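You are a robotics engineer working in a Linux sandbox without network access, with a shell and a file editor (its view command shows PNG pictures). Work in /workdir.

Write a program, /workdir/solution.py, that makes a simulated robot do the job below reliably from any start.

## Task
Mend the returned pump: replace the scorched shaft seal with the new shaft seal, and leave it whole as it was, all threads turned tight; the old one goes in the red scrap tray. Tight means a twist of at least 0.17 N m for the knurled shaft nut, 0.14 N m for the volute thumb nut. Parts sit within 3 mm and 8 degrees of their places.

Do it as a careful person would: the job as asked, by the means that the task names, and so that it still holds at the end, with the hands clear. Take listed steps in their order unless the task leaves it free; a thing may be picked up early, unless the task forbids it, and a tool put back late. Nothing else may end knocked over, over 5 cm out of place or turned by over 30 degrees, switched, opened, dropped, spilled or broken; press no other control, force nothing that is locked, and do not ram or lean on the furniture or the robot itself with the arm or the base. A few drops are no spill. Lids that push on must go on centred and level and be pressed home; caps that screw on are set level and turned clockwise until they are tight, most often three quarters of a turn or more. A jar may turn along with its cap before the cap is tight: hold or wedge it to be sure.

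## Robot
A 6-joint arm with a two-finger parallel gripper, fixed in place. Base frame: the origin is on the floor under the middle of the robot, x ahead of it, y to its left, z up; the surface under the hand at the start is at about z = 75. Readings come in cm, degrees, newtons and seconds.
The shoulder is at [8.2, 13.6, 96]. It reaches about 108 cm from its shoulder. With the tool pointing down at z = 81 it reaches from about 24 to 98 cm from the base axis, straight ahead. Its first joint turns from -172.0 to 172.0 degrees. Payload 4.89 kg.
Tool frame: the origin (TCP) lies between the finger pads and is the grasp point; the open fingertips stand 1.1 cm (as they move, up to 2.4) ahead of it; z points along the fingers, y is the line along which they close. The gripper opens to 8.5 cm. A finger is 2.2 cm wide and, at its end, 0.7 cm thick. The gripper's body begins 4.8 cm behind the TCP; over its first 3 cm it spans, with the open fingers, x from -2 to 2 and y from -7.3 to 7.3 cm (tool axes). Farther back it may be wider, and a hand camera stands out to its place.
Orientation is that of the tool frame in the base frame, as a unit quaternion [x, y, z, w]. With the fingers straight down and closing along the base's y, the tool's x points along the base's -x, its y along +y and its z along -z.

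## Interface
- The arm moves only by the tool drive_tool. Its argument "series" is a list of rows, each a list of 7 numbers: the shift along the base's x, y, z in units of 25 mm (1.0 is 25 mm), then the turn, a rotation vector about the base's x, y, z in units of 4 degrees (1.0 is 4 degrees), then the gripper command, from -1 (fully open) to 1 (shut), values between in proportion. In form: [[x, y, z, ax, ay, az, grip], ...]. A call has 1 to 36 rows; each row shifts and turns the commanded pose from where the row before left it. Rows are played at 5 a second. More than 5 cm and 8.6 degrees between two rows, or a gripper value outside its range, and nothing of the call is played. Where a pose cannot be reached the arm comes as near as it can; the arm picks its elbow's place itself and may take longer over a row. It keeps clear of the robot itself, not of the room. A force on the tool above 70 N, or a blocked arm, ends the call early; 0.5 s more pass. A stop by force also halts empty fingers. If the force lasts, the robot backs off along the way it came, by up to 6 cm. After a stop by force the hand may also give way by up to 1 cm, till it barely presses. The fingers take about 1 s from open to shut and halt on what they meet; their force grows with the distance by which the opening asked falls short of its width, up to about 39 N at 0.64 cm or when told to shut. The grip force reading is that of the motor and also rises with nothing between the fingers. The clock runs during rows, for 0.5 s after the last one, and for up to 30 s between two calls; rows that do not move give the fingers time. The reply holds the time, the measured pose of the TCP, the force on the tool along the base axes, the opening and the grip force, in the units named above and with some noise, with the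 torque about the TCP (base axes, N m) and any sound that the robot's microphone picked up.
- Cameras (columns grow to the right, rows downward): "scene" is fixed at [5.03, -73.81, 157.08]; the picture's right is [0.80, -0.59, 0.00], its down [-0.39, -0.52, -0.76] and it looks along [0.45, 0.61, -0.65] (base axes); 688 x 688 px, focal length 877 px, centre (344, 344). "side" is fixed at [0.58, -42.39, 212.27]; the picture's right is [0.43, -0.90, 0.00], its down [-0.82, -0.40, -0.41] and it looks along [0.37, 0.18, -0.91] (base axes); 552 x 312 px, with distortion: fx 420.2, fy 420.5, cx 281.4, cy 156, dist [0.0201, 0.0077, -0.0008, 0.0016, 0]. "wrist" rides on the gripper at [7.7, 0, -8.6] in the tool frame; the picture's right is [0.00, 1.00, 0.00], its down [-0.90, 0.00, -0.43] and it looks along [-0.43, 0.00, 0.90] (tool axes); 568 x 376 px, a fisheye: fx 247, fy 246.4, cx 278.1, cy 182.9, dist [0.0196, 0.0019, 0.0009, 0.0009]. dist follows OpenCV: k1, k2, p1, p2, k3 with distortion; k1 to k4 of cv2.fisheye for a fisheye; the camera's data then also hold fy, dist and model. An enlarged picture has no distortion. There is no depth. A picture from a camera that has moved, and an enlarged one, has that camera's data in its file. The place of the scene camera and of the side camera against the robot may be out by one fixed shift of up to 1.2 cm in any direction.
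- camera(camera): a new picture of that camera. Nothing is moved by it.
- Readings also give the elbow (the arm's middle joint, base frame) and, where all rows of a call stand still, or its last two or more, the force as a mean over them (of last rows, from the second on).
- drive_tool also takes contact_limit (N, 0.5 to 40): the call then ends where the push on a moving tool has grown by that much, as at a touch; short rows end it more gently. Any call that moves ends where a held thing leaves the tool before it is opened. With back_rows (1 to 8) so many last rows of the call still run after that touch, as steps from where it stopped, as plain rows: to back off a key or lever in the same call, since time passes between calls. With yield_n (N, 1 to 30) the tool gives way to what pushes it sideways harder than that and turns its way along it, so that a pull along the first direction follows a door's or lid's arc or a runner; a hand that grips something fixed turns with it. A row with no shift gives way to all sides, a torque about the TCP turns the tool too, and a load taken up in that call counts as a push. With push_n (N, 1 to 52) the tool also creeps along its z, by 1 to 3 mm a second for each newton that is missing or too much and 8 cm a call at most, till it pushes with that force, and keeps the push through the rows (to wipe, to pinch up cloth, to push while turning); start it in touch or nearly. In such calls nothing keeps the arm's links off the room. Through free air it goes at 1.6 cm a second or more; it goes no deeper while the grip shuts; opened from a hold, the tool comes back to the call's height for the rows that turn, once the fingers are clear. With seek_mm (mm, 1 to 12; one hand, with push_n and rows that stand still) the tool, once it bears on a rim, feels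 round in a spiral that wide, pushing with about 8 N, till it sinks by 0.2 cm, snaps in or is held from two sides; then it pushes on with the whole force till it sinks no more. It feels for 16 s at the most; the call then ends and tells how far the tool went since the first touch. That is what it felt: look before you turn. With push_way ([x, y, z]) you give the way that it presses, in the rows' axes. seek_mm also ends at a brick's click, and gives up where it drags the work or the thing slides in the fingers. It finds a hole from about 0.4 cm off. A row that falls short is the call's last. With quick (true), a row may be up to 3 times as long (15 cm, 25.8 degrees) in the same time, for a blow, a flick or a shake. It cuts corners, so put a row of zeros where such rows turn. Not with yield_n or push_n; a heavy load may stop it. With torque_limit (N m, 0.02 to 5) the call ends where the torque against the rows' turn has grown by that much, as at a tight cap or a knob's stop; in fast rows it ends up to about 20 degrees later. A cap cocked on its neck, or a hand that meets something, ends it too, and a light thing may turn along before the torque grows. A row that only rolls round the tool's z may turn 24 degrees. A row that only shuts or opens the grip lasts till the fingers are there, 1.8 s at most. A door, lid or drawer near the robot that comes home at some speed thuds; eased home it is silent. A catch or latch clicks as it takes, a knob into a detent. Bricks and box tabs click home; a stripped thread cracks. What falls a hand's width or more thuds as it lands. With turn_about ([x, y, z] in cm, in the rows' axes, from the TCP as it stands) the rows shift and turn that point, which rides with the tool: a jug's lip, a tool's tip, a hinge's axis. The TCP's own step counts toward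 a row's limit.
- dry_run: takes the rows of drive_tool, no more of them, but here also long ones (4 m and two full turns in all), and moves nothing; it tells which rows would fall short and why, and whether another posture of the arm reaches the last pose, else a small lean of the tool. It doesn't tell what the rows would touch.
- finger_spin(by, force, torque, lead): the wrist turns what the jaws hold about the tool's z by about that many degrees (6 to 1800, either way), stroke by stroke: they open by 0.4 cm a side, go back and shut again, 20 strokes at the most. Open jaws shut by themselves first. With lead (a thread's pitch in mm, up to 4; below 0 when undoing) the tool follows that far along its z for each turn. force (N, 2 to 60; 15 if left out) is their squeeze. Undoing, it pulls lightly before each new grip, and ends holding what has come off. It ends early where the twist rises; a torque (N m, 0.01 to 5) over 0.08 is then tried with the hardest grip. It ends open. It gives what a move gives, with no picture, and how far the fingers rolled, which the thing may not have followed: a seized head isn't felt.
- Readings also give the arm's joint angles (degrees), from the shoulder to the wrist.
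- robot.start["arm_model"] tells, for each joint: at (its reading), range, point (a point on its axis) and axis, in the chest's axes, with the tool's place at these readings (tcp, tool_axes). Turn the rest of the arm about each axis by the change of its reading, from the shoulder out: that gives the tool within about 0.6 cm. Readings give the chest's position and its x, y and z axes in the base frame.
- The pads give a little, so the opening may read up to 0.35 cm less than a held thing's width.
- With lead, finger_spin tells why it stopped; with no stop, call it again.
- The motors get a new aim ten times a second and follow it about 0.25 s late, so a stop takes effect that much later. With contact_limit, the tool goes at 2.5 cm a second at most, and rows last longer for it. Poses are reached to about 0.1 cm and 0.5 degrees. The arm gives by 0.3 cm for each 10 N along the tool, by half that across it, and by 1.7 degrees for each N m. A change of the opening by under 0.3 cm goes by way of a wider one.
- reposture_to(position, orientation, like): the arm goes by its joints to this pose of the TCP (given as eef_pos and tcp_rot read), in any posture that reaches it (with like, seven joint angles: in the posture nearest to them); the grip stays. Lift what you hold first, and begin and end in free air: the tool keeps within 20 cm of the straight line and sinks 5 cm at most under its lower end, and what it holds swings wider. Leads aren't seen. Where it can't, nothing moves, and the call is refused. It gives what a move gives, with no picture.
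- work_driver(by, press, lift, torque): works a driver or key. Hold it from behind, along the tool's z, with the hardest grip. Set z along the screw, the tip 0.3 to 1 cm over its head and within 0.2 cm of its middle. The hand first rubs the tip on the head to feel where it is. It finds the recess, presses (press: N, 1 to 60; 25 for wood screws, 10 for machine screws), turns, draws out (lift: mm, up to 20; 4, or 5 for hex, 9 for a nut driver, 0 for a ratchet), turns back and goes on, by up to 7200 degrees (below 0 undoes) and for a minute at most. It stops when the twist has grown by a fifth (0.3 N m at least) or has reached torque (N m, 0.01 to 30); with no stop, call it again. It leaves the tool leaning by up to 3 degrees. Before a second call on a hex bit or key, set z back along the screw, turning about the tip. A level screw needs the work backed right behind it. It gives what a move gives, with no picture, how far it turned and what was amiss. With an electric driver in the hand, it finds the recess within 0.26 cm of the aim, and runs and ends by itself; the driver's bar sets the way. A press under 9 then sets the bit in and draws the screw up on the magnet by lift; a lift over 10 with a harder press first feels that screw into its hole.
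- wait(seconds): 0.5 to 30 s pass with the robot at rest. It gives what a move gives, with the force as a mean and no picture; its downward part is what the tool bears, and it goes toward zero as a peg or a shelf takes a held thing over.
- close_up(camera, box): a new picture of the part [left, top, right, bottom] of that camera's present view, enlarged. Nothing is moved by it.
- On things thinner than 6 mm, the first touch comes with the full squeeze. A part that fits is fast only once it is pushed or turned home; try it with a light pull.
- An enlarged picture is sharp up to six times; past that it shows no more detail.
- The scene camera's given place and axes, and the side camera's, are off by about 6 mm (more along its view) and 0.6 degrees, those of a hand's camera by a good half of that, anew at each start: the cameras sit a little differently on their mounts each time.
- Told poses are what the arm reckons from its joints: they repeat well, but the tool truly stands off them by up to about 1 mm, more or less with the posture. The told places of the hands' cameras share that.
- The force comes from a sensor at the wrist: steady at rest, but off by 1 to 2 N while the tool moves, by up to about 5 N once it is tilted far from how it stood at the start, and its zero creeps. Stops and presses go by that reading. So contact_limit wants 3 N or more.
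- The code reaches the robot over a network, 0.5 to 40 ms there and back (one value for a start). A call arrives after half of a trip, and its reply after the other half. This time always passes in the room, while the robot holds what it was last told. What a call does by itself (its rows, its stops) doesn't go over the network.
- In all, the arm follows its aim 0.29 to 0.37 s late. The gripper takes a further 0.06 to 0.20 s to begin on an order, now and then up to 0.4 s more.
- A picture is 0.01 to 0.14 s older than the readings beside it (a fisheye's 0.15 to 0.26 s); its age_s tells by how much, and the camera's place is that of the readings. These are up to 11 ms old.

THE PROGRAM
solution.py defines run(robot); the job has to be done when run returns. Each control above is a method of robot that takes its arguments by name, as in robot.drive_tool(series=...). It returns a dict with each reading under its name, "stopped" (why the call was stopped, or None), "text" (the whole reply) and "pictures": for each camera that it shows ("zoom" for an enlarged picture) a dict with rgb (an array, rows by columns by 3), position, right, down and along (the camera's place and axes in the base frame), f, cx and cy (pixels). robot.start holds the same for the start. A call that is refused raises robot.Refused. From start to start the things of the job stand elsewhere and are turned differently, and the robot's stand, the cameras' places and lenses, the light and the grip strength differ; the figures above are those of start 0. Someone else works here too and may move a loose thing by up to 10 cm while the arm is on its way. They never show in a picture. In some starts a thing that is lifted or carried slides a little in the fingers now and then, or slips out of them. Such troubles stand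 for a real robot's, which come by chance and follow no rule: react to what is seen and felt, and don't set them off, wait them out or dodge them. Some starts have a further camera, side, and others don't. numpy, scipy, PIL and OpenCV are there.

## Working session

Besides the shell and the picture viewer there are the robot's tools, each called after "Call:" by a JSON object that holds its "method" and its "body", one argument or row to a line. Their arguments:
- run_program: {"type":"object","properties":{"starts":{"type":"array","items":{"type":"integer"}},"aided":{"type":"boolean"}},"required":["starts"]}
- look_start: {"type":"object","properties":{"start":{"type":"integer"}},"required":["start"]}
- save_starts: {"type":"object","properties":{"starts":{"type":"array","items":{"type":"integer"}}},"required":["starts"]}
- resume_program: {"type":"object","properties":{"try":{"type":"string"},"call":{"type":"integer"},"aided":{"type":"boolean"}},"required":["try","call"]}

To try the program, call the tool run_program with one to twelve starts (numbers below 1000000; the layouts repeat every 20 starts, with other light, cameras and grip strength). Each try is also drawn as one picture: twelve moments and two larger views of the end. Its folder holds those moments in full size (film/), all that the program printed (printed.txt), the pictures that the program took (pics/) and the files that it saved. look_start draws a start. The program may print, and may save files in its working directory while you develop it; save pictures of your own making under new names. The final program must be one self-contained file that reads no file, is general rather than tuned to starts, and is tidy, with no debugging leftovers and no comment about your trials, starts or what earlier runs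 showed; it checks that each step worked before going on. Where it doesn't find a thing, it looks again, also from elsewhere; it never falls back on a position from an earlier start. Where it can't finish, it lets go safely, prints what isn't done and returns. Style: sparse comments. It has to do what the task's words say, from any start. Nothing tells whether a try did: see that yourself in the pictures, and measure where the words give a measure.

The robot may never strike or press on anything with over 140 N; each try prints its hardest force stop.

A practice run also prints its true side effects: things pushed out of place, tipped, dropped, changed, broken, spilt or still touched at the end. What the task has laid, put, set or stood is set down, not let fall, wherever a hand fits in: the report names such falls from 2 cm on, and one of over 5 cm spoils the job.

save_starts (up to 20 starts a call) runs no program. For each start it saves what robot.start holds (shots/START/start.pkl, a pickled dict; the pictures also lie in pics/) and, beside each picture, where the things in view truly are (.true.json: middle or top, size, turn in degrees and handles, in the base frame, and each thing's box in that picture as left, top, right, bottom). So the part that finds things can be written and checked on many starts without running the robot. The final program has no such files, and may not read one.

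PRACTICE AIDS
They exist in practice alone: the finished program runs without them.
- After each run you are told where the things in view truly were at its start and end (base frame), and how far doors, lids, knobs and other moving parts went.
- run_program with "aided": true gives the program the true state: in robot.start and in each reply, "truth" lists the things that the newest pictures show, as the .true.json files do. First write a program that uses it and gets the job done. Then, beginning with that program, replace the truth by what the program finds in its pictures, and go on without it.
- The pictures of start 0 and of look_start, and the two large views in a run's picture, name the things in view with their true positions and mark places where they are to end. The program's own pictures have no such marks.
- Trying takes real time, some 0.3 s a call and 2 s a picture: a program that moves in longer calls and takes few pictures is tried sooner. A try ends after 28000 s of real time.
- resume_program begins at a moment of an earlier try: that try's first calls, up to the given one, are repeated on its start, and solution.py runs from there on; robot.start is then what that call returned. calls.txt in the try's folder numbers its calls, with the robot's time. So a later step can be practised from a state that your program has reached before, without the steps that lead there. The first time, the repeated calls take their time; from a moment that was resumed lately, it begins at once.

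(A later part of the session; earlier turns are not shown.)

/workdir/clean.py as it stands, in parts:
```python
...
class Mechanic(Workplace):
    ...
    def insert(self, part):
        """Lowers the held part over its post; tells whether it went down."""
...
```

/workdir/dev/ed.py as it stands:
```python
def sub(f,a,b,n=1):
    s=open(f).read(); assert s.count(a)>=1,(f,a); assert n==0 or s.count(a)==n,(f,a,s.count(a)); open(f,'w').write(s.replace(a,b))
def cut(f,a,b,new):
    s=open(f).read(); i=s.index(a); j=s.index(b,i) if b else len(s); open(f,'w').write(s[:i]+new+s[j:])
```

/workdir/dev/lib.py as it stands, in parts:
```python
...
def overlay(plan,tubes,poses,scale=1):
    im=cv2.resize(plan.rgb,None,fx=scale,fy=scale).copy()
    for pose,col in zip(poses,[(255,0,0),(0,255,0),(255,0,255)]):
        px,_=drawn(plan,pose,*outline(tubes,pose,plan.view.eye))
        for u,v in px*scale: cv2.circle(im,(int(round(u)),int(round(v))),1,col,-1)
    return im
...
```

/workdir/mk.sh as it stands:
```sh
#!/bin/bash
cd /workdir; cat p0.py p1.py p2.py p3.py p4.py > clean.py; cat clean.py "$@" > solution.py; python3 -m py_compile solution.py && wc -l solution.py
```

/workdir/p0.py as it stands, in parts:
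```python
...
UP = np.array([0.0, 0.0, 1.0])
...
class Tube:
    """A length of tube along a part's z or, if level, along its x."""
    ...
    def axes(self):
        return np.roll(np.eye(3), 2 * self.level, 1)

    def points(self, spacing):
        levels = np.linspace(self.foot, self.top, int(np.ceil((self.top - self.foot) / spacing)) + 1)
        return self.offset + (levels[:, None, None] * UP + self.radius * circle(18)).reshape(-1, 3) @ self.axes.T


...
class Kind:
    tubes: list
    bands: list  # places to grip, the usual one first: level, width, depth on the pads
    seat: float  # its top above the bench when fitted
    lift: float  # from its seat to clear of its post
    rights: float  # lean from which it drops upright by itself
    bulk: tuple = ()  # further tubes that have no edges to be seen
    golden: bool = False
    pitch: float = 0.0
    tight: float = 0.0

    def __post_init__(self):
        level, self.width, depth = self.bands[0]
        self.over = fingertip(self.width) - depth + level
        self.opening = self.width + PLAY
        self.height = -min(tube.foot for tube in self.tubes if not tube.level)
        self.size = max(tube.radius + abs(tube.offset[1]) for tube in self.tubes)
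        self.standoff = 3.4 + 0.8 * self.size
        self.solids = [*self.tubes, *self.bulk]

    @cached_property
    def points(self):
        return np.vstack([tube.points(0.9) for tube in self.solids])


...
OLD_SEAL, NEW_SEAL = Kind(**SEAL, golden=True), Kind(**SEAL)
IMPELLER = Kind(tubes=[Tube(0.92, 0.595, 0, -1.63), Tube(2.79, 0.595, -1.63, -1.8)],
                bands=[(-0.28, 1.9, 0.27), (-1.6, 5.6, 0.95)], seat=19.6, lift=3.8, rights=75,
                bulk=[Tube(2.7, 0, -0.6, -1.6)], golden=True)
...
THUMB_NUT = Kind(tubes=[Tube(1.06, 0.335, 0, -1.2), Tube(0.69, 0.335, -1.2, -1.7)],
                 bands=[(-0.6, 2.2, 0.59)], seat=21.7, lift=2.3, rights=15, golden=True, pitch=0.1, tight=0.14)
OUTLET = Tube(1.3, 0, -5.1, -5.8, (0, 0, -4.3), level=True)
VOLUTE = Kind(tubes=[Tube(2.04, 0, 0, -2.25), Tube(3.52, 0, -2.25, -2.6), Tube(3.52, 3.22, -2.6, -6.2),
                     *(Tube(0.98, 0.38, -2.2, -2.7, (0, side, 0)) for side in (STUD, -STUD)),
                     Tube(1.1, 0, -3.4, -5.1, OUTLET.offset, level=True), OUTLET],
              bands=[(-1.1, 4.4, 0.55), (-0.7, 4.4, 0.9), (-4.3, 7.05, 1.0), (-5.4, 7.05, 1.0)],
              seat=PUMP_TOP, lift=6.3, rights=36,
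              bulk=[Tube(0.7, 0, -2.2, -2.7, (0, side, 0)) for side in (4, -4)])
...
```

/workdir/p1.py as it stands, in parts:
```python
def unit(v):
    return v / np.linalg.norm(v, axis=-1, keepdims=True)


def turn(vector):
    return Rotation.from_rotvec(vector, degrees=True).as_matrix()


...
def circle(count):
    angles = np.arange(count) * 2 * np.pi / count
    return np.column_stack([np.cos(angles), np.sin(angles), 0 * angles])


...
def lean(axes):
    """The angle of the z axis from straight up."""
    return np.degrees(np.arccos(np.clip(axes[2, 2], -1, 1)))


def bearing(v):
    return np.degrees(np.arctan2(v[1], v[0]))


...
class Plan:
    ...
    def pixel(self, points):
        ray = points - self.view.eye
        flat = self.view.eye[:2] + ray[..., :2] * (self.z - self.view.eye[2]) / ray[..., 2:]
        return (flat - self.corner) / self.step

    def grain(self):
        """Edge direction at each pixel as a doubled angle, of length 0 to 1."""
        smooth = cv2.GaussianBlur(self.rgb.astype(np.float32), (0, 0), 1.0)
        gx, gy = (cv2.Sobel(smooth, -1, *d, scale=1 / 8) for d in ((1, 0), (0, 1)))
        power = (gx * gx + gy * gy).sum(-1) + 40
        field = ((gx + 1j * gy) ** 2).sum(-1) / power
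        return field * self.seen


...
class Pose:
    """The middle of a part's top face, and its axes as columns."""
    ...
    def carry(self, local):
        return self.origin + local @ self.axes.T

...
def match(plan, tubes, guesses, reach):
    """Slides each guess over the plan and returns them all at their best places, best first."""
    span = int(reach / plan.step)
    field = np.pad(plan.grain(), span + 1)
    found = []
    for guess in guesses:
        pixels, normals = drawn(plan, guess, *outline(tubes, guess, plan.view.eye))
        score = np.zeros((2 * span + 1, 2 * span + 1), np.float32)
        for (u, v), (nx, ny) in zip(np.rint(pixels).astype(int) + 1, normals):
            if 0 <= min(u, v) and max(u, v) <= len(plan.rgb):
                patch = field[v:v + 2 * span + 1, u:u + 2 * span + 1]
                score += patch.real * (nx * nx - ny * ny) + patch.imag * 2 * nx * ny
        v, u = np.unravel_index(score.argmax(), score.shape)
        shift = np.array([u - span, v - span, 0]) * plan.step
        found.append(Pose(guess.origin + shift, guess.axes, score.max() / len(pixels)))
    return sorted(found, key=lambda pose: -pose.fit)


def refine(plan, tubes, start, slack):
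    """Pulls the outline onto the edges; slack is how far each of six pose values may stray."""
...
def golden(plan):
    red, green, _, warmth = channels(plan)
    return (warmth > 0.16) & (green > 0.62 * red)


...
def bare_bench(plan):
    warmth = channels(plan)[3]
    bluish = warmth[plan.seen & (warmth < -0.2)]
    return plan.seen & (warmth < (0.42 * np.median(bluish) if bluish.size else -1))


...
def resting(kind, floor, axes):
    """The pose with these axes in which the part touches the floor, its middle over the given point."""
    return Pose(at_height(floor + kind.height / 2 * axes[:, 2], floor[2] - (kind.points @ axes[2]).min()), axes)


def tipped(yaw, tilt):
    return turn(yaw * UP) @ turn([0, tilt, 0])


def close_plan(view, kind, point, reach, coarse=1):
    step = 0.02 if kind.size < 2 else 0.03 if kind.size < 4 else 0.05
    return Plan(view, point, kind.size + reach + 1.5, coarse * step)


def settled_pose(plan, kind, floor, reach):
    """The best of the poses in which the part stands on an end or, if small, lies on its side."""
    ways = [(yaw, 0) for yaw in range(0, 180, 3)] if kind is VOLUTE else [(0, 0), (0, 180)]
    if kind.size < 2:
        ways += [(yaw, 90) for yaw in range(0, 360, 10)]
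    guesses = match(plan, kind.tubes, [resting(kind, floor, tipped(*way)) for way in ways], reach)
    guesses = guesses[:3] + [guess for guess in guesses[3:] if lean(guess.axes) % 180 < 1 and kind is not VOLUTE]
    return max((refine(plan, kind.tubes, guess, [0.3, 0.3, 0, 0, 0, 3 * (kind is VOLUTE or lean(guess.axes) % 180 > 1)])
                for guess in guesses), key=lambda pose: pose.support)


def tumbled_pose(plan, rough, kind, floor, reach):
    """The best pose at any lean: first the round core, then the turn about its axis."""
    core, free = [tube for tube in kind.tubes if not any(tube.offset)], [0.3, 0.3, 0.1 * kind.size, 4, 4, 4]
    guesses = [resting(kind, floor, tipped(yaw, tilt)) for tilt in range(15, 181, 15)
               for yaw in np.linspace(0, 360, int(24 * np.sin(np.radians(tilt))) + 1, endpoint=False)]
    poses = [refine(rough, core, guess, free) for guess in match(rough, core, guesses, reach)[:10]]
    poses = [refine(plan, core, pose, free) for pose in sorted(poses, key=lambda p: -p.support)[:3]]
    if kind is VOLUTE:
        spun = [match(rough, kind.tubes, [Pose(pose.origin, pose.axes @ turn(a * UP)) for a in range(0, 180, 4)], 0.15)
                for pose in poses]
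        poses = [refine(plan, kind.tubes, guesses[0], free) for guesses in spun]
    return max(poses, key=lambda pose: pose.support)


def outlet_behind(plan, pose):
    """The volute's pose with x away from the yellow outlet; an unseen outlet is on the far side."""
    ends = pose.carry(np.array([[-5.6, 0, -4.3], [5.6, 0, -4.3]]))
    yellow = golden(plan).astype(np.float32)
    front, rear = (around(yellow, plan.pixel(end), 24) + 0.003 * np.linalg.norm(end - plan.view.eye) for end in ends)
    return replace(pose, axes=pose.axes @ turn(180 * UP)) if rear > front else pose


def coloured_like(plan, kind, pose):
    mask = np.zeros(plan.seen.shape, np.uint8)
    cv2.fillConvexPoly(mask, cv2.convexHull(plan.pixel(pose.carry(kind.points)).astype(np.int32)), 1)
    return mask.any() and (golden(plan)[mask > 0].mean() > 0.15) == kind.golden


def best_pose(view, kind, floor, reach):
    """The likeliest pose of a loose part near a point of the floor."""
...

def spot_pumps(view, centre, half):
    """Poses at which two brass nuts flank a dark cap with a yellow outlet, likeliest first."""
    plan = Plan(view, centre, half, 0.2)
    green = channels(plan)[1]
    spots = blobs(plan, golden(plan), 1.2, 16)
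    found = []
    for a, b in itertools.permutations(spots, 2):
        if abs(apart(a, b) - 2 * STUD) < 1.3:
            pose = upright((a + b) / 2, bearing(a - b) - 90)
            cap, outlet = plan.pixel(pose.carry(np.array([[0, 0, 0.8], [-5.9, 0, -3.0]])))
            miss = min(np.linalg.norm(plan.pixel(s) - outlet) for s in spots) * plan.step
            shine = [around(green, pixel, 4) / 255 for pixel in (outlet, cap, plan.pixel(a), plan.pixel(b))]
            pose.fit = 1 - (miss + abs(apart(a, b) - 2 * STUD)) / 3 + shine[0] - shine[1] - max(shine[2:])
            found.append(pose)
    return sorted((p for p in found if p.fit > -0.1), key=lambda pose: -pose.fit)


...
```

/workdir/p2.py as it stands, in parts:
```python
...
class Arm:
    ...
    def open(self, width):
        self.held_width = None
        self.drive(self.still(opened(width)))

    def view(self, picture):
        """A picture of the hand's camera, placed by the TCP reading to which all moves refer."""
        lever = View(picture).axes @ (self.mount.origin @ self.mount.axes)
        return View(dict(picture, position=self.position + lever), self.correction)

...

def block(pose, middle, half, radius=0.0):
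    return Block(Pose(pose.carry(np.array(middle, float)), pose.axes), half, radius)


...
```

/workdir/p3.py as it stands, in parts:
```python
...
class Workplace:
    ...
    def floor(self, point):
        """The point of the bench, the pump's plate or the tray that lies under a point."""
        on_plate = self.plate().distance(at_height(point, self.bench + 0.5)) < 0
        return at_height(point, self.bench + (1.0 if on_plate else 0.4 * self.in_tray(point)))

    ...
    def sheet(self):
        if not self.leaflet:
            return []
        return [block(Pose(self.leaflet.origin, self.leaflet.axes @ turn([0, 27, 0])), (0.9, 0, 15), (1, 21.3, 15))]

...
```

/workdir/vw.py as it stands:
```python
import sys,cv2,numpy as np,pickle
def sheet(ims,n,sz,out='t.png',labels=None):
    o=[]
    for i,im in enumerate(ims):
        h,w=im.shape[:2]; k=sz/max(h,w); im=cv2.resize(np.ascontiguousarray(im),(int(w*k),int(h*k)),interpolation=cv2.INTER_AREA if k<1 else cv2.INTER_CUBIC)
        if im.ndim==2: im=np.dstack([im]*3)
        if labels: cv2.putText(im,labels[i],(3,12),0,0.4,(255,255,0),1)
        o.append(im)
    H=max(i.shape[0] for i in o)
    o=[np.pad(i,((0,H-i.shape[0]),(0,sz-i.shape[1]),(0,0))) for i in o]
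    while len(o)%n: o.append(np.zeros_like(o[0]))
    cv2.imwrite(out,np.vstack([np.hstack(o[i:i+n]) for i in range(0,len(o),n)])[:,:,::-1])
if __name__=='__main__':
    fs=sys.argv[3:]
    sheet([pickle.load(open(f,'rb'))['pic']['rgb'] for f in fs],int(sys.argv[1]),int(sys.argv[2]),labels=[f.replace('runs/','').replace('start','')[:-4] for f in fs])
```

```bash
cd /workdir && cat > dev/e5.py <<'E'
import sys; sys.path.insert(0,'dev')
from ed import *
sub('p0.py','Tube(1.3, 0, -5.1, -5.8, (0, 0, -4.3), level=True)','Tube(1.35, 0, -5.15, -5.83, (0, 0, -4.27), level=True)')
sub('p0.py','Tube(1.1, 0, -3.4, -5.1, OUTLET','Tube(1.18, 0, -3.4, -5.15, OUTLET')
sub('p0.py','''    def points(self, spacing):
        levels = np.linspace(self.foot, self.top, int(np.ceil((self.top - self.foot) / spacing)) + 1)''','''    @cached_property
    def points(self):
        levels = np.linspace(self.foot, self.top, int((self.top - self.foot) / 0.9) + 2)''')
sub('p0.py','tube.points(0.9)','tube.points')
sub('p1.py','''    def grain(self):''','''    def covered(self, *bodies):
        """The pixels hidden by convex bodies, each given by its points."""
        mask = np.zeros(self.seen.shape, np.uint8)
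        for points in bodies:
            cv2.fillConvexPoly(mask, cv2.convexHull(np.rint(self.pixel(points)).astype(np.int32)), 1)
        return mask > 0

    @cached_property
    def grain(self):''')
sub('p1.py','plan.grain()','plan.grain',2)
cut('p2.py','        mask = np.zeros(plan.seen.shape, np.uint8)','\n\ndef block','        return plan.covered(points)\n')
cut('p1.py','def settled_pose(','def spot_pumps','''def settled_pose(plan, kind, floor, reach):
    """The best of the poses in which the part stands on an end or, if small, lies on its side."""
    ways = [(yaw, 0) for yaw in range(0, 360, 4)] if kind is VOLUTE else [(0, 0), (0, 180)]
    if kind.size < 2:
        ways += [(yaw, 90) for yaw in range(0, 360, 10)]
    guesses = match(plan, kind.tubes, [resting(kind, floor, tipped(*way)) for way in ways], reach)
    guesses = guesses[:3] + [guess for guess in guesses[3:] if lean(guess.axes) % 180 < 1 and kind is not VOLUTE]
    return max((refine(plan, kind.tubes, guess, [0.3, 0.3, 0, 0, 0, 3 * (kind is VOLUTE or lean(guess.axes) % 180 > 1)])
                for guess in guesses), key=lambda pose: pose.support)


def match_volute(plan, guesses, reach):
    """Slides each guess to where it best covers what isn't bench, with its outlet on yellow; best first."""
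    span = int(reach / plan.step)
    odd, yellow = (np.pad(image.astype(np.float32), span) for image in
                   (plan.seen * (1 - 2 * bare_bench(plan)), 4 * golden(plan)))
    found = []
    for guess in guesses:
        bodies = [guess.carry(tube.points) for tube in VOLUTE.tubes]
        score = sum(cv2.matchTemplate(image, plan.covered(*shape).astype(np.float32), cv2.TM_CCORR)
                    for image, shape in ((odd, bodies), (yellow, bodies[-1:])))
        v, u = np.unravel_index(score.argmax(), score.shape)
        found.append(Pose(guess.origin + np.array([u - span, v - span, 0]) * plan.step, guess.axes, score.max()))
    return sorted(found, key=lambda pose: -pose.fit)


def tumbled_pose(view, kind, floor, reach):
    """The best pose at any lean."""
    plan, rough, coarse = (close_plan(view, kind, floor + 0.7 * kind.height * UP, reach, c) for c in (1, 2.4, 7))
    leans = [tipped(yaw, tilt) for tilt in range(0, 181, 15)
             for yaw in np.linspace(0, 360, int(24 * np.sin(np.radians(tilt))) + 1, endpoint=False)]
    if kind is VOLUTE:
        turns = [axes @ turn(spin * UP) for axes in leans for spin in range(0, 360, 15)]
        guesses = match_volute(coarse, [resting(kind, floor, axes) for axes in turns], reach)[:16]
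    else:
        guesses = match(rough, kind.tubes, [resting(kind, floor, axes) for axes in leans], reach)[:10]
    free = [0.3, 0.3, 0.1 * kind.size, 4, 4, 4]
    poses = sorted((refine(rough, kind.tubes, guess, free) for guess in guesses), key=lambda pose: -pose.support)
    return max((refine(plan, kind.tubes, pose, free) for pose in poses[:3]), key=lambda pose: pose.support)


def coloured_like(plan, kind, pose):
    mask = plan.covered(pose.carry(kind.points))
    return mask.any() and (golden(plan)[mask].mean() > 0.15) == kind.golden


def best_pose(view, kind, floor, reach):
    """The likeliest pose of a loose part near a point of the floor."""
    plan = close_plan(view, kind, floor + 0.7 * kind.height * UP, reach)
    pose = settled_pose(plan, kind, floor, reach)
    if pose.fit < 0.5:
        other = tumbled_pose(view, kind, floor, reach)
        if other.fit > 0.4 and other.support > pose.support + 0.5:
            pose = other
    pose.fit *= coloured_like(plan, kind, pose)
    return pose


''')
E
python3 dev/e5.py && ./mk.sh dev/tail.py dev/stress.py; cd dev; cat > tv.py <<'E'
from lib import *
import time,multiprocessing as mp
cv2.setNumThreads(1)
def cases(run,name):
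    for l in open(f'../runs/{run}/log.txt'):
        m=re.search(r' p(\d+)\] examine \[%s \[(.*?)\] ?([\d.]*)\]'%name,l)
        if m: yield run,int(m[1]),np.array([float(x) for x in m[2].split()]),float(m[3] or 1.5),l.split('->')[1].strip()
def work(c):
    run,p,spot,reach,old=c; t=time.time()
    v=view(run,p); pose=best_pose(v,VOLUTE,spot,max(reach,RE))
    plan=close_plan(v,VOLUTE,spot+4*UP,3)
    return overlay(plan,VOLUTE.tubes,[pose]),f'{run[-3:]} p{p} fit {pose.fit:.2f} lean {lean(pose.axes):.0f} foot {pose.carry(VOLUTE.points)[:,2].min()-spot[2]:.2f} t{time.time()-t:.0f}'
RE=3.2
if __name__=='__main__':
    want={'130':(31,32,33,38,41,43,47,50,52,56,57),'137':(37,38,40,42,46,47,48,51,54),'131':(50,51),'126':(53,)}
    cs=[c for s,ps in want.items() for c in cases('023_start'+s,'volute') if c[1] in ps]
    with mp.Pool(2) as P: r=P.map(work,cs)
    print('\n'.join(x[1] for x in r)); sheet([x[0] for x in r],6,300,labels=[x[1] for x in r])
E
OMP_NUM_THREADS=1 OPENBLAS_NUM_THREADS=1 python3 tv.py
```

```text
1592 solution.py
130 p31 fit 0.12 lean 0 foot 0.00 t12
130 p32 fit 0.17 lean 0 foot 0.00 t10
130 p33 fit 0.16 lean 0 foot 0.00 t10
130 p38 fit 0.48 lean 133 foot -0.20 t13
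130 p41 fit 0.12 lean 0 foot 0.00 t11
130 p43 fit 0.43 lean 133 foot -0.12 t10
130 p47 fit 0.48 lean 134 foot -0.38 t11
130 p50 fit 0.18 lean 0 foot 0.00 t11
130 p52 fit 0.21 lean 0 foot 0.00 t12
130 p56 fit 0.50 lean 180 foot -0.10 t11
130 p57 fit 0.53 lean 178 foot -0.21 t10
137 p37 fit 0.16 lean 0 foot 0.00 t11
137 p38 fit 0.25 lean 0 foot 0.00 t12
137 p40 fit 0.19 lean 0 foot 0.00 t13
137 p42 fit 0.58 lean 180 foot -0.33 t9
137 p46 fit 0.53 lean 175 foot -0.22 t12
137 p47 fit 0.58 lean 179 foot -0.14 t12
137 p48 fit 0.59 lean 179 foot -0.12 t10
137 p51 fit 0.55 lean 179 foot -0.18 t13
137 p54 fit 0.58 lean 179 foot -0.27 t10
131 p50 fit 0.34 lean 0 foot 0.00 t9
131 p51 fit 0.22 lean 0 foot 0.00 t12
126 p53 fit 0.10 lean 0 foot 0.00 t11
```

View /workdir/dev/t.png

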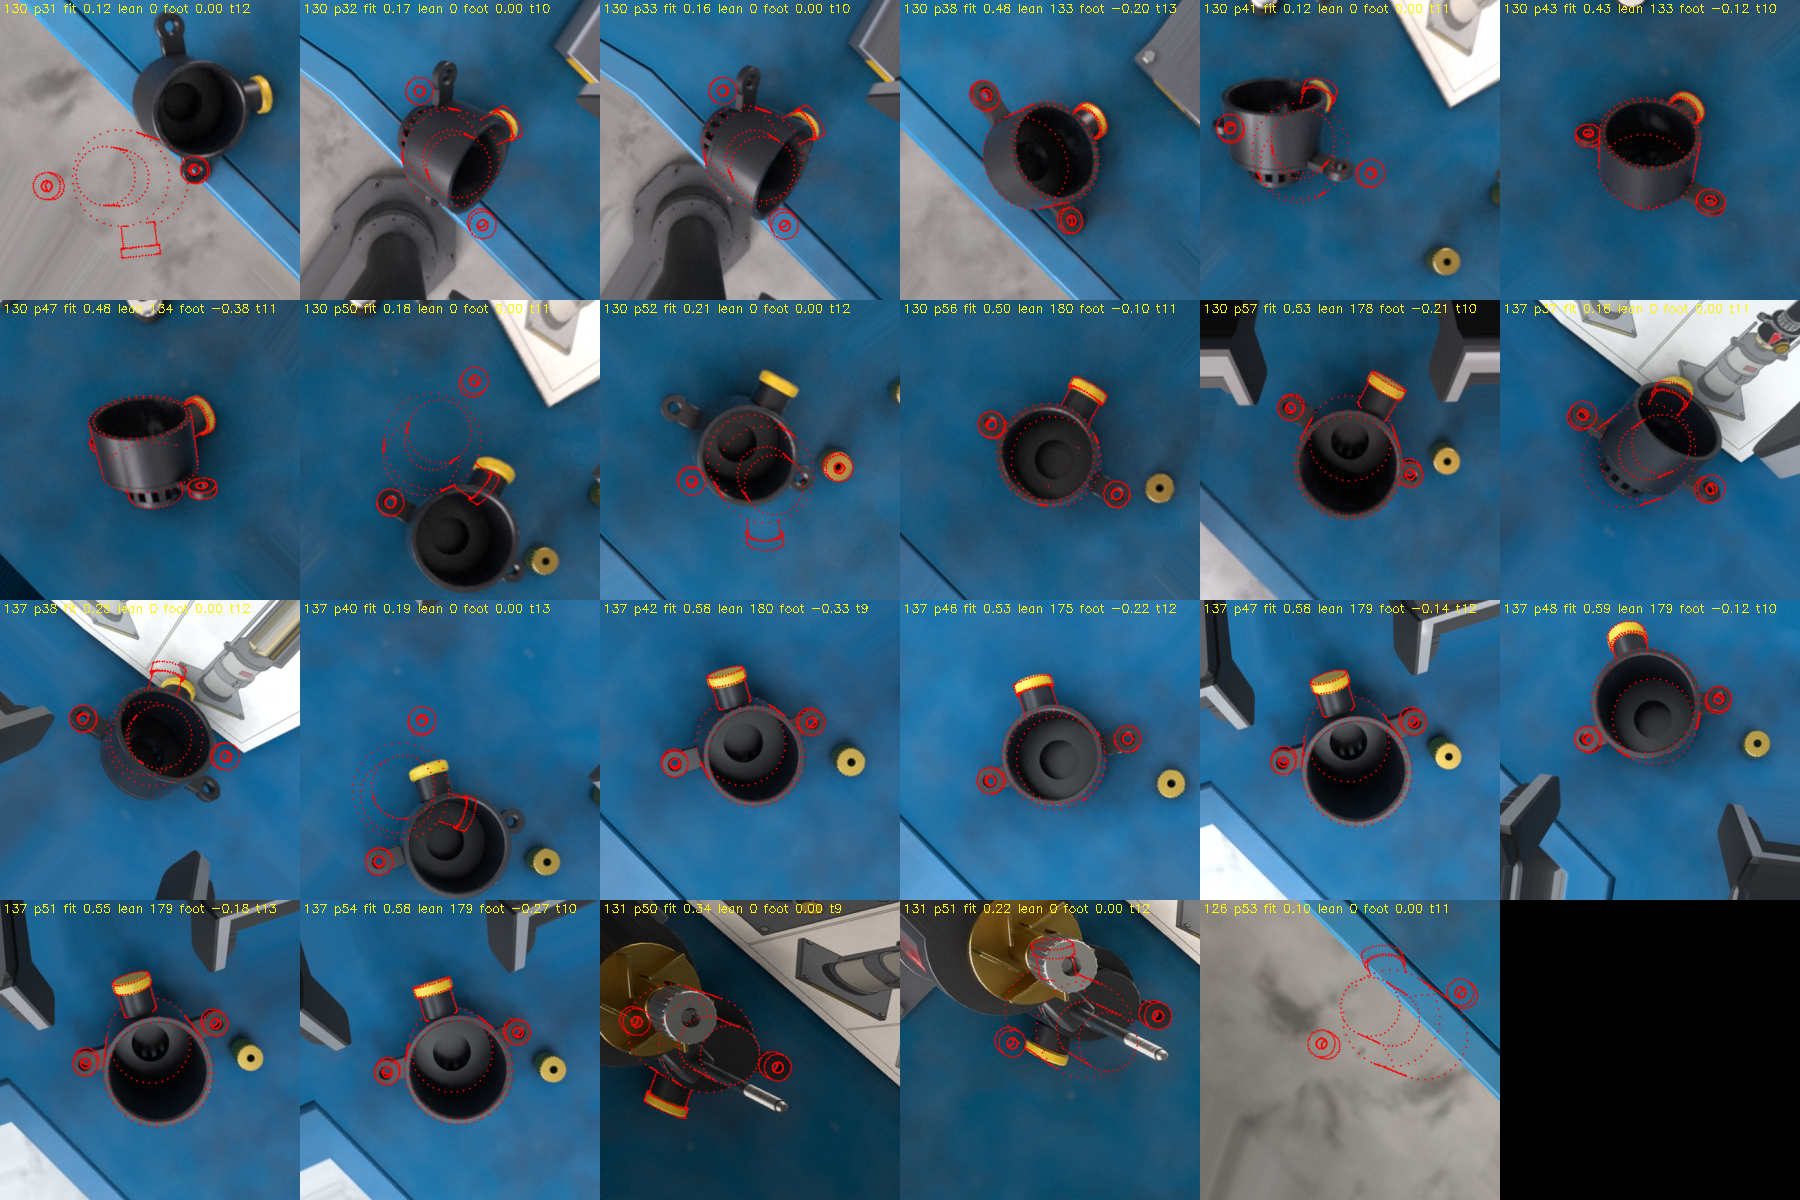

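```bash
cd /workdir && cat > dev/e6.py <<'E'
import sys; sys.path.insert(0,'dev')
from ed import *
cut('p1.py','def match_volute(','def coloured_like','''def leans(step):
    return [tipped(yaw, tilt) for tilt in range(0, 181, step)
            for yaw in np.linspace(0, 360, int(360 / step * np.sin(np.radians(tilt))) + 1, endpoint=False)]


def volute_guesses(plan, floor, reach):
    """The poses whose shape best covers what is dark, with the outlet on yellow."""
    span = int(reach / plan.step)
    dark = (plan.rgb.min(-1) < 95) & ~bare_bench(plan)
    shade, yellow = (np.pad(image.astype(np.float32), span) for image in (plan.seen * (2 * dark - 1), 4 * golden(plan)))

    def placed(axes):
        guess = resting(VOLUTE, floor, axes)
        bodies = [guess.carry(tube.points) for tube in VOLUTE.tubes]
        score = sum(cv2.matchTemplate(image, plan.covered(*shape).astype(np.float32), cv2.TM_CCORR)
                    for image, shape in ((shade, bodies), (yellow, bodies[-1:])))
        v, u = np.unravel_index(score.argmax(), score.shape)
        return Pose(guess.origin + np.array([u - span, v - span, 0]) * plan.step, axes, score.max())

    found = [placed(axes @ turn(spin * UP)) for axes in leans(20) for spin in range(0, 360, 20)]
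    found = sorted(found, key=lambda pose: -pose.fit)[:12]
    for step in (8, 4):
        turns = [turn(vector) for vector in itertools.product((-step, 0, step), repeat=3)]
        found = [max((placed(change @ pose.axes) for change in turns), key=lambda p: p.fit) for pose in found]
    return found


def tumbled_pose(view, kind, floor, reach):
    """The best pose at any lean."""
    plan, rough, coarse = (close_plan(view, kind, floor + 0.7 * kind.height * UP, reach, c) for c in (1, 2.4, 6))
    if kind is VOLUTE:
        guesses = volute_guesses(coarse, floor, reach)
    else:
        guesses = match(rough, kind.tubes, [resting(kind, floor, axes) for axes in leans(15)], reach)[:10]
    free = [0.3, 0.3, 0.1 * kind.size, 4, 4, 4]
    poses = sorted((refine(rough, kind.tubes, guess, free) for guess in guesses), key=lambda pose: -pose.support)
    return max((refine(plan, kind.tubes, pose, free) for pose in poses[:3]), key=lambda pose: pose.support)


''')
E
python3 dev/e6.py && ./mk.sh dev/tail.py dev/stress.py; cd dev; sed -i 's/^RE=3.2/RE=6/; s/pose=best_pose(v,VOLUTE,spot,max(reach,RE))/pose=tumbled_pose(v,VOLUTE,spot,max(reach,RE))/; s/(53,)/(82,)/' tv.py; grep "examine \[volute \[ *20.4.*9[0-9]\.[0-9]*\]" ../runs/023_start126/log.txt | cut -c1-100; OMP_NUM_THREADS=1 OPENBLAS_NUM_THREADS=1 python3 tv.py >/dev/null
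```

```text
1601 solution.py
        [544 c267 p87] examine [volute [ 20.49 -53.05  91.01] 4.5] -> None 
        [544 c268 p88] examine [volute [ 20.49 -53.05  93.01] 4.5] -> None 
        [562 c270 p89] examine [volute [ 20.49 -53.05  91.01] 4.5] -> None 
        [562 c271 p90] examine [volute [ 20.49 -53.05  93.01] 4.5] -> None 
        [580 c273 p91] examine [volute [ 20.49 -53.05  91.01] 4.5] -> None 
        [580 c274 p92] examine [volute [ 20.49 -53.05  93.01] 4.5] -> None 
```

View /workdir/dev/t.png

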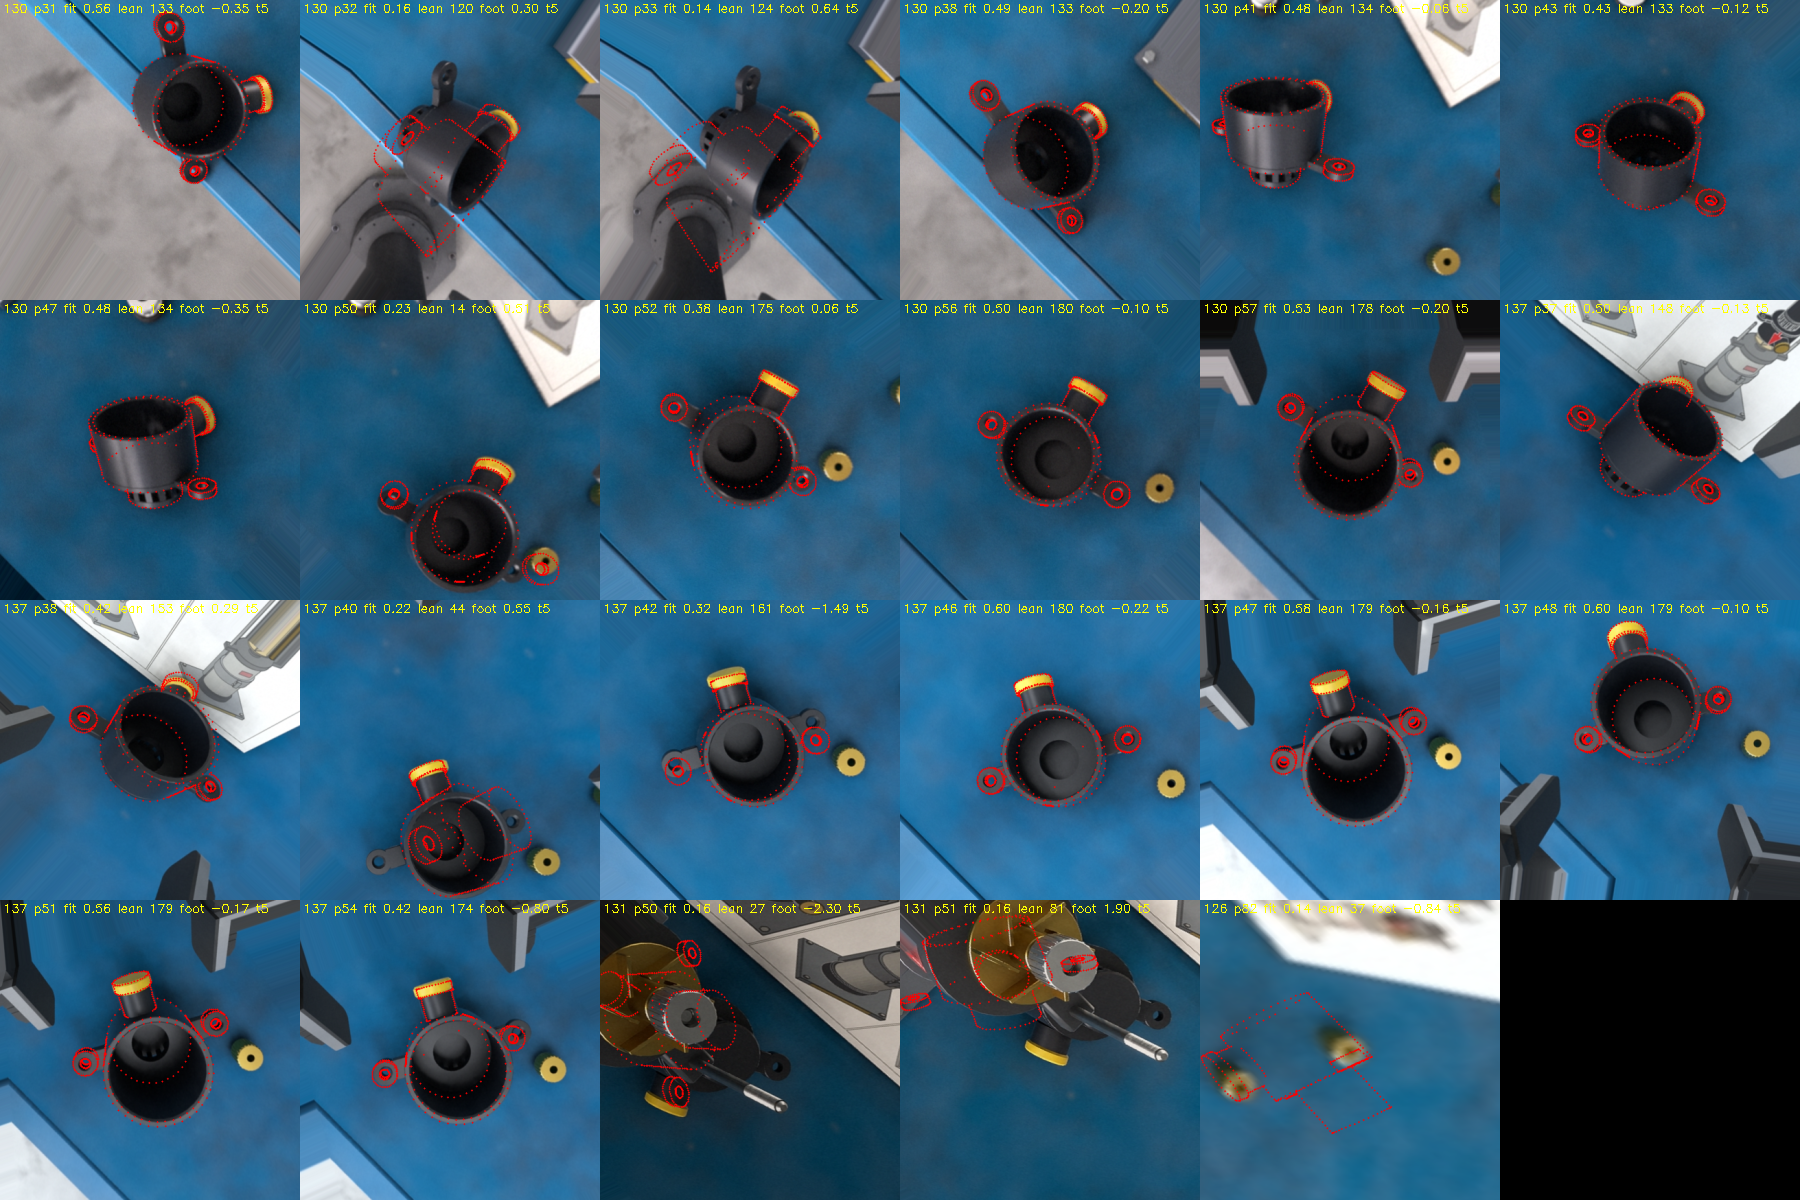

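```bash
cd /workdir/dev; cat > t10.py <<'E'
from tv import *
for s,ps in (('130',(31,38,41,47)),('137',(37,38))):
    for c in cases('023_start'+s,'volute'):
        if c[1] in ps:
            pose=tumbled_pose(view(c[0],c[1]),VOLUTE,c[2],6); print(s,c[1],pose.axes[2],pose.fit)
def height(kind,g,c):
    return np.max([g@t.offset+np.maximum(t.top*(g@t.axes)[...,2],t.foot*(g@t.axes)[...,2])+t.radius*np.linalg.norm((g@t.axes)[...,:2],axis=-1) for t in kind.solids],0)-g@c
def settle(kind,g,c):
    for step in (0.04,0.01):
      while True:
        a=unit(np.cross(g,[.3,.5,.81])); ring=unit(g+step*circle(48)[:,:2]@np.array([a,np.cross(g,a)]))
        h=height(kind,ring,c)
        if h.min()>=height(kind,g,c)-1e-5: break
        g=ring[h.argmin()]
    return g
for c in ([-0.5,0,-3.1],[-0.5,0,-2.7],[0,0,-2.4],[-1.1,0,-3.1],[-0.3,0,-3.5]):
    c=np.array(c); res=Counter()
    for ax in leans(10):
        g=settle(VOLUTE,ax[:,2],c); res[tuple((-g).round(1)+0)+(round(height(VOLUTE,g,c),1),)]+=1
    print(c,[(tuple(map(float,k)),n) for k,n in res.most_common() if k[1]>=0])
E
python3 t10.py
```

```text
130 31 [ 0.59 -0.43 -0.69] 0.557447233479375
130 38 [ 0.58 -0.44 -0.69] 0.48503251902363004
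130 41 [ 0.58  0.43 -0.69] 0.4827756352491919
130 47 [ 0.58  0.43 -0.69] 0.48046084560975205
137 37 [ 0.53 -0.02 -0.85] 0.4959182365379041
137 38 [ 0.46 -0.05 -0.89] 0.41607840652634354
[-0.5  0.  -3.1] [((0.0, 0.0, 1.0, 3.1), 82), ((0.0, 0.0, -1.0, 3.1), 56), ((0.6, 0.4, -0.7, 3.3), 49), ((-0.9, 0.5, 0.0, 4.0), 33), ((0.5, 0.7, 0.5, 4.3), 33), ((-0.7, 0.4, -0.5, 3.8), 15), ((-0.7, 0.4, -0.6, 3.8), 7), ((0.6, 0.0, -0.8, 3.4), 2), ((-1.0, 0.0, 0.0, 4.0), 2), ((-1.0, 0.1, 0.0, 4.0), 1), ((1.0, 0.0, 0.0, 5.3), 1)]
[-0.5  0.  -2.7] [((0.0, 0.0, -1.0, 2.7), 75), ((0.0, 0.0, 1.0, 3.5), 69), ((0.6, 0.4, -0.7, 3.1), 47), ((-0.9, 0.5, 0.0, 4.0), 31), ((0.5, 0.7, 0.5, 4.5), 29), ((-0.7, 0.4, -0.5, 3.6), 13), ((-0.7, 0.4, -0.6, 3.6), 12), ((0.6, 0.1, -0.8, 3.1), 9), ((0.6, 0.0, -0.8, 3.1), 2), ((0.6, 0.2, -0.8, 3.1), 2), ((-1.0, 0.0, 0.0, 4.0), 1)]
[ 0.   0.  -2.4] [((0.0, 0.0, -1.0, 2.4), 107), ((0.0, 0.0, 1.0, 3.8), 69), ((0.6, 0.4, -0.7, 3.1), 35), ((0.5, 0.7, 0.5, 4.9), 21), ((-0.9, 0.4, 0.0, 3.5), 18), ((-0.9, 0.5, 0.0, 3.5), 15), ((-0.8, 0.3, -0.5, 3.0), 10), ((-0.8, 0.4, -0.5, 3.0), 6), ((-0.8, 0.0, -0.5, 3.0), 4), ((-0.7, 0.4, -0.5, 3.0), 4), ((-1.0, 0.2, 0.0, 3.5), 4), ((-0.8, 0.2, -0.5, 3.0), 3), ((-1.0, 0.0, 0.0, 3.5), 2), ((-0.8, 0.1, -0.5, 3.0), 1), ((-0.9, 0.3, 0.0, 3.5), 1), ((-1.0, 0.3, 0.0, 3.5), 1)]
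[-1.1  0.  -3.1] [((0.0, 0.0, 1.0, 3.1), 81), ((0.0, 0.0, -1.0, 3.1), 54), ((0.6, 0.4, -0.7, 3.0), 54), ((-0.9, 0.5, 0.0, 4.5), 28), ((0.5, 0.7, 0.5, 4.1), 25), ((-0.7, 0.4, -0.6, 4.2), 10), ((0.5, 0.7, 0.5, 4.0), 10), ((0.6, 0.0, -0.8, 3.0), 9), ((-0.7, 0.4, -0.5, 4.2), 7), ((0.6, 0.1, -0.8, 3.0), 5), ((0.6, 0.2, -0.8, 3.0), 2), ((-1.0, 0.0, 0.0, 4.6), 1), ((1.0, 0.0, 0.0, 4.7), 1)]
[-0.3  0.  -3.5] [((0.0, 0.0, 1.0, 2.7), 112), ((0.0, 0.0, -1.0, 3.5), 48), ((0.6, 0.4, -0.7, 3.7), 39), ((-0.9, 0.5, 0.0, 3.8), 31), ((0.5, 0.7, 0.5, 4.2), 26), ((-0.7, 0.4, -0.5, 3.9), 22), ((1.0, 0.0, 0.0, 5.5), 6), ((-1.0, 0.0, 0.0, 3.8), 3), ((-1.0, 0.2, 0.0, 3.8), 2), ((-0.8, 0.0, -0.5, 3.9), 1), ((-0.7, 0.4, -0.6, 3.9), 1), ((-1.0, 0.1, 0.0, 3.8), 1), ((0.7, 0.7, 0.0, 4.7), 1), ((-0.9, 0.3, 0.0, 3.8), 1)]
```

```bash
cd /workdir/dev; cat t9.py | head -30; cat > t11.py <<'E'
from lib import *
def height(kind,g,c):
    return np.max([g@t.offset+np.maximum(t.top*(g@t.axes)[...,2],t.foot*(g@t.axes)[...,2])+t.radius*np.linalg.norm((g@t.axes)[...,:2],axis=-1) for t in kind.solids],0)-g@c
def settle(kind,g,c):
    for step in (0.04,0.01,0.003):
      while True:
        a=unit(np.cross(g,[.3,.5,.81])); ring=unit(g+step*circle(96)[:,:2]@np.array([a,np.cross(g,a)]))
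        h=height(kind,ring,c)
        if h.min()>=height(kind,g,c)-1e-6: break
        g=ring[h.argmin()]
    return g
if __name__=='__main__':
  for kind,c in ((VOLUTE,[-0.5,0,-2.9]),(IMPELLER,[0,0,-1.3]),(THUMB_NUT,[0,0,-0.7]),(NEW_SEAL,[0,0,-0.9])):
    c=np.array(c); res=Counter()
    for ax in leans(10):
        g=settle(kind,ax[:,2],c); res[(round(np.degrees(np.arccos(-g[2]))),round(bearing(-g)) if kind is VOLUTE and abs(g[2])<.99 else 0,round(float(height(kind,g,c)),1))]+=1
    print(c,[(k,n) for k,n in res.most_common() if k[1]>=0])
E
python3 t11.py
```

```text
import sys,time,numpy as np,itertools
sys.path.insert(0,'/workdir')
from clean import *
np.set_printoptions(precision=2, suppress=True, linewidth=200)
fl=np.array([0,0,75.])
for name,kind,tilts in (('thumb',THUMB_NUT,(0,90,180)),('shaft',SHAFT_NUT,(0,90,180)),('seal',NEW_SEAL,(0,90,180)),('old',OLD_SEAL,(0,90,180)),('imp',IMPELLER,(0,90,162,180)),('vol',VOLUTE,(0,90,141,180))):
    for t in tilts:
      for spin in ((0,50,130) if kind is VOLUTE and t%180 else (0,)):
        pose=resting(kind,fl,tipped(20,t)@turn(spin*UP))
        t0=time.time(); gs=list(grips(kind,pose,75,180)); dt=time.time()-t0
        g=gs[0]; A=pose.axes@g.tool.axes
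        print(name,t,spin,[sum(x.gain==k for x in gs) for k in range(3)],f'{dt:.1f}s gain{g.gain} w{g.width} slant{180-lean(A):.0f} camz{A[2,0]:.2f} rel{np.degrees(np.arcsin(g.release[2,0])):.0f} aim{lean(g.release@g.tool.axes.T):.0f}',g.tool.origin)
[-0.5  0.  -2.9] [((0, 0, 3.3), 76), ((180, 0, 2.9), 67), ((61, 56, 4.4), 31), ((90, 152, 4.0), 28), ((135, 36, 3.2), 24), ((123, 152, 3.7), 21), ((134, 37, 3.2), 20), ((135, 37, 3.2), 8), ((142, 1, 3.2), 2), ((142, 3, 3.2), 2), ((123, 153, 3.7), 1)]
[ 0.   0.  -1.3] [((180, 0, 1.3), 157), ((0, 0, 0.5), 157), ((95, 0, 2.8), 109)]
[ 0.   0.  -0.7] [((90, 0, 1.1), 209), ((180, 0, 0.7), 91), ((53, 0, 1.1), 63), ((0, 0, 1.0), 39), ((54, 0, 1.1), 21)]
[ 0.   0.  -0.9] [((92, 0, 1.3), 241), ((180, 0, 0.9), 91), ((0, 0, 0.9), 91)]
```

```bash
cd /workdir/dev; cat > tv2.py <<'E'
from tv import *
RESTS=[(0,0),(180,0),(145,180),(90,0)]+[(t,s*k) for t,s in ((134,144),(90,28),(123,28),(61,124)) for k in(1,-1)]
def tip3(y,t,s): return tipped(y,t)@turn(s*UP)
free=[0.3,0.3,0.6,4,4,4]
def finish(plan,rough,guesses):
    poses=sorted((refine(rough,VOLUTE.tubes,g,free) for g in guesses),key=lambda p:-p.support)
    return max((refine(plan,VOLUTE.tubes,p,free) for p in poses[:3]),key=lambda p:p.support)
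def work(c):
    run,p,floor,reach,old=c; reach=RE; kind=VOLUTE
    v=view(run,p); out=[]; ps=[]
    plan, rough, coarse = (close_plan(v, kind, floor + 0.7 * kind.height * UP, reach, c) for c in (1, 2.4, 6))
    t=time.time()
    a=finish(plan,rough,match(rough,kind.tubes,[resting(kind,floor,tip3(y,*r)) for r in RESTS for y in range(0,360,6)],reach)[:6])
    out.append(f'rest {a.fit:.2f}/{lean(a.axes):.0f}/{time.time()-t:.0f}s'); t=time.time()
    b=finish(plan,rough,volute_guesses(coarse,floor,reach))
    out.append(f'sil {b.fit:.2f}/{lean(b.axes):.0f}/{time.time()-t:.0f}s'); t=time.time()
    core=kind.tubes[:3]
    gs=match(rough,core,[resting(kind,floor,ax) for ax in leans(15)],reach)[:14]
    gs=sorted((refine(rough,core,g,free) for g in gs),key=lambda p:-p.support)[:8]
    gs=[match(rough,kind.tubes,[Pose(g.origin,g.axes@turn(s*UP)) for s in range(0,360,6)],0.3)[0] for g in gs]
    d=finish(plan,rough,gs)
    out.append(f'core {d.fit:.2f}/{lean(d.axes):.0f}/{time.time()-t:.0f}s')
    return overlay(close_plan(v,VOLUTE,floor+4*UP,3),VOLUTE.tubes,[max([a,b,d],key=lambda p:p.support)]),f'{run[-3:]} p{p} '+' '.join(out)
if __name__=='__main__':
    want={'130':(31,32,33,38,41,43,47,50,52,56,57),'137':(37,38,40,42,46,47,54),'126':(87,88,89,90,91,92)}
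    cs=[c for s,ps in want.items() for c in cases('023_start'+s,'volute') if c[1] in ps]
    with mp.Pool(2) as P: r=P.map(work,cs)
    print('\n'.join(x[1] for x in r)); sheet([x[0] for x in r],6,300,labels=[x[1][:8] for x in r])
E
export OMP_NUM_THREADS=1 OPENBLAS_NUM_THREADS=1; python3 tv2.py
```

```text
130 p31 rest 0.56/133/25s sil 0.56/133/5s core 0.56/134/7s
130 p32 rest 0.50/134/22s sil 0.16/118/7s core 0.50/134/10s
130 p33 rest 0.48/134/26s sil 0.12/109/8s core 0.48/134/9s
130 p38 rest 0.48/133/24s sil 0.48/133/5s core 0.48/133/7s
130 p41 rest 0.22/145/20s sil 0.48/134/8s core 0.48/134/8s
130 p43 rest 0.43/133/26s sil 0.43/133/8s core 0.43/133/9s
130 p47 rest 0.48/134/22s sil 0.48/134/8s core 0.48/134/11s
130 p50 rest 0.20/132/20s sil 0.23/15/6s core 0.46/169/8s
130 p52 rest 0.45/180/21s sil 0.38/175/6s core 0.46/180/10s
130 p56 rest 0.49/176/21s sil 0.50/180/8s core 0.49/176/10s
130 p57 rest 0.54/178/19s sil 0.54/178/5s core 0.30/149/9s
137 p37 rest 0.50/148/24s sil 0.50/148/7s core 0.50/148/9s
137 p38 rest 0.53/148/21s sil 0.42/153/6s core 0.52/148/7s
137 p40 rest 0.20/133/19s sil 0.22/44/5s core 0.44/170/8s
137 p42 rest 0.57/179/23s sil 0.30/39/7s core 0.57/180/8s
137 p46 rest 0.60/180/26s sil 0.60/180/7s core 0.60/180/10s
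137 p47 rest 0.59/179/21s sil 0.58/179/7s core 0.34/142/9s
137 p54 rest 0.58/179/22s sil 0.42/174/5s core 0.34/148/9s
126 p87 rest 0.34/84/19s sil 0.47/26/5s core 0.29/141/7s
126 p88 rest 0.34/88/18s sil 0.32/35/6s core 0.24/38/11s
126 p89 rest 0.43/84/25s sil 0.49/25/7s core 0.27/141/11s
126 p90 rest 0.42/84/24s sil 0.25/30/7s core 0.25/179/7s
126 p91 rest 0.34/88/25s sil 0.34/26/8s core 0.39/147/10s
126 p92 rest 0.33/97/25s sil 0.42/21/7s core 0.37/16/10s
```

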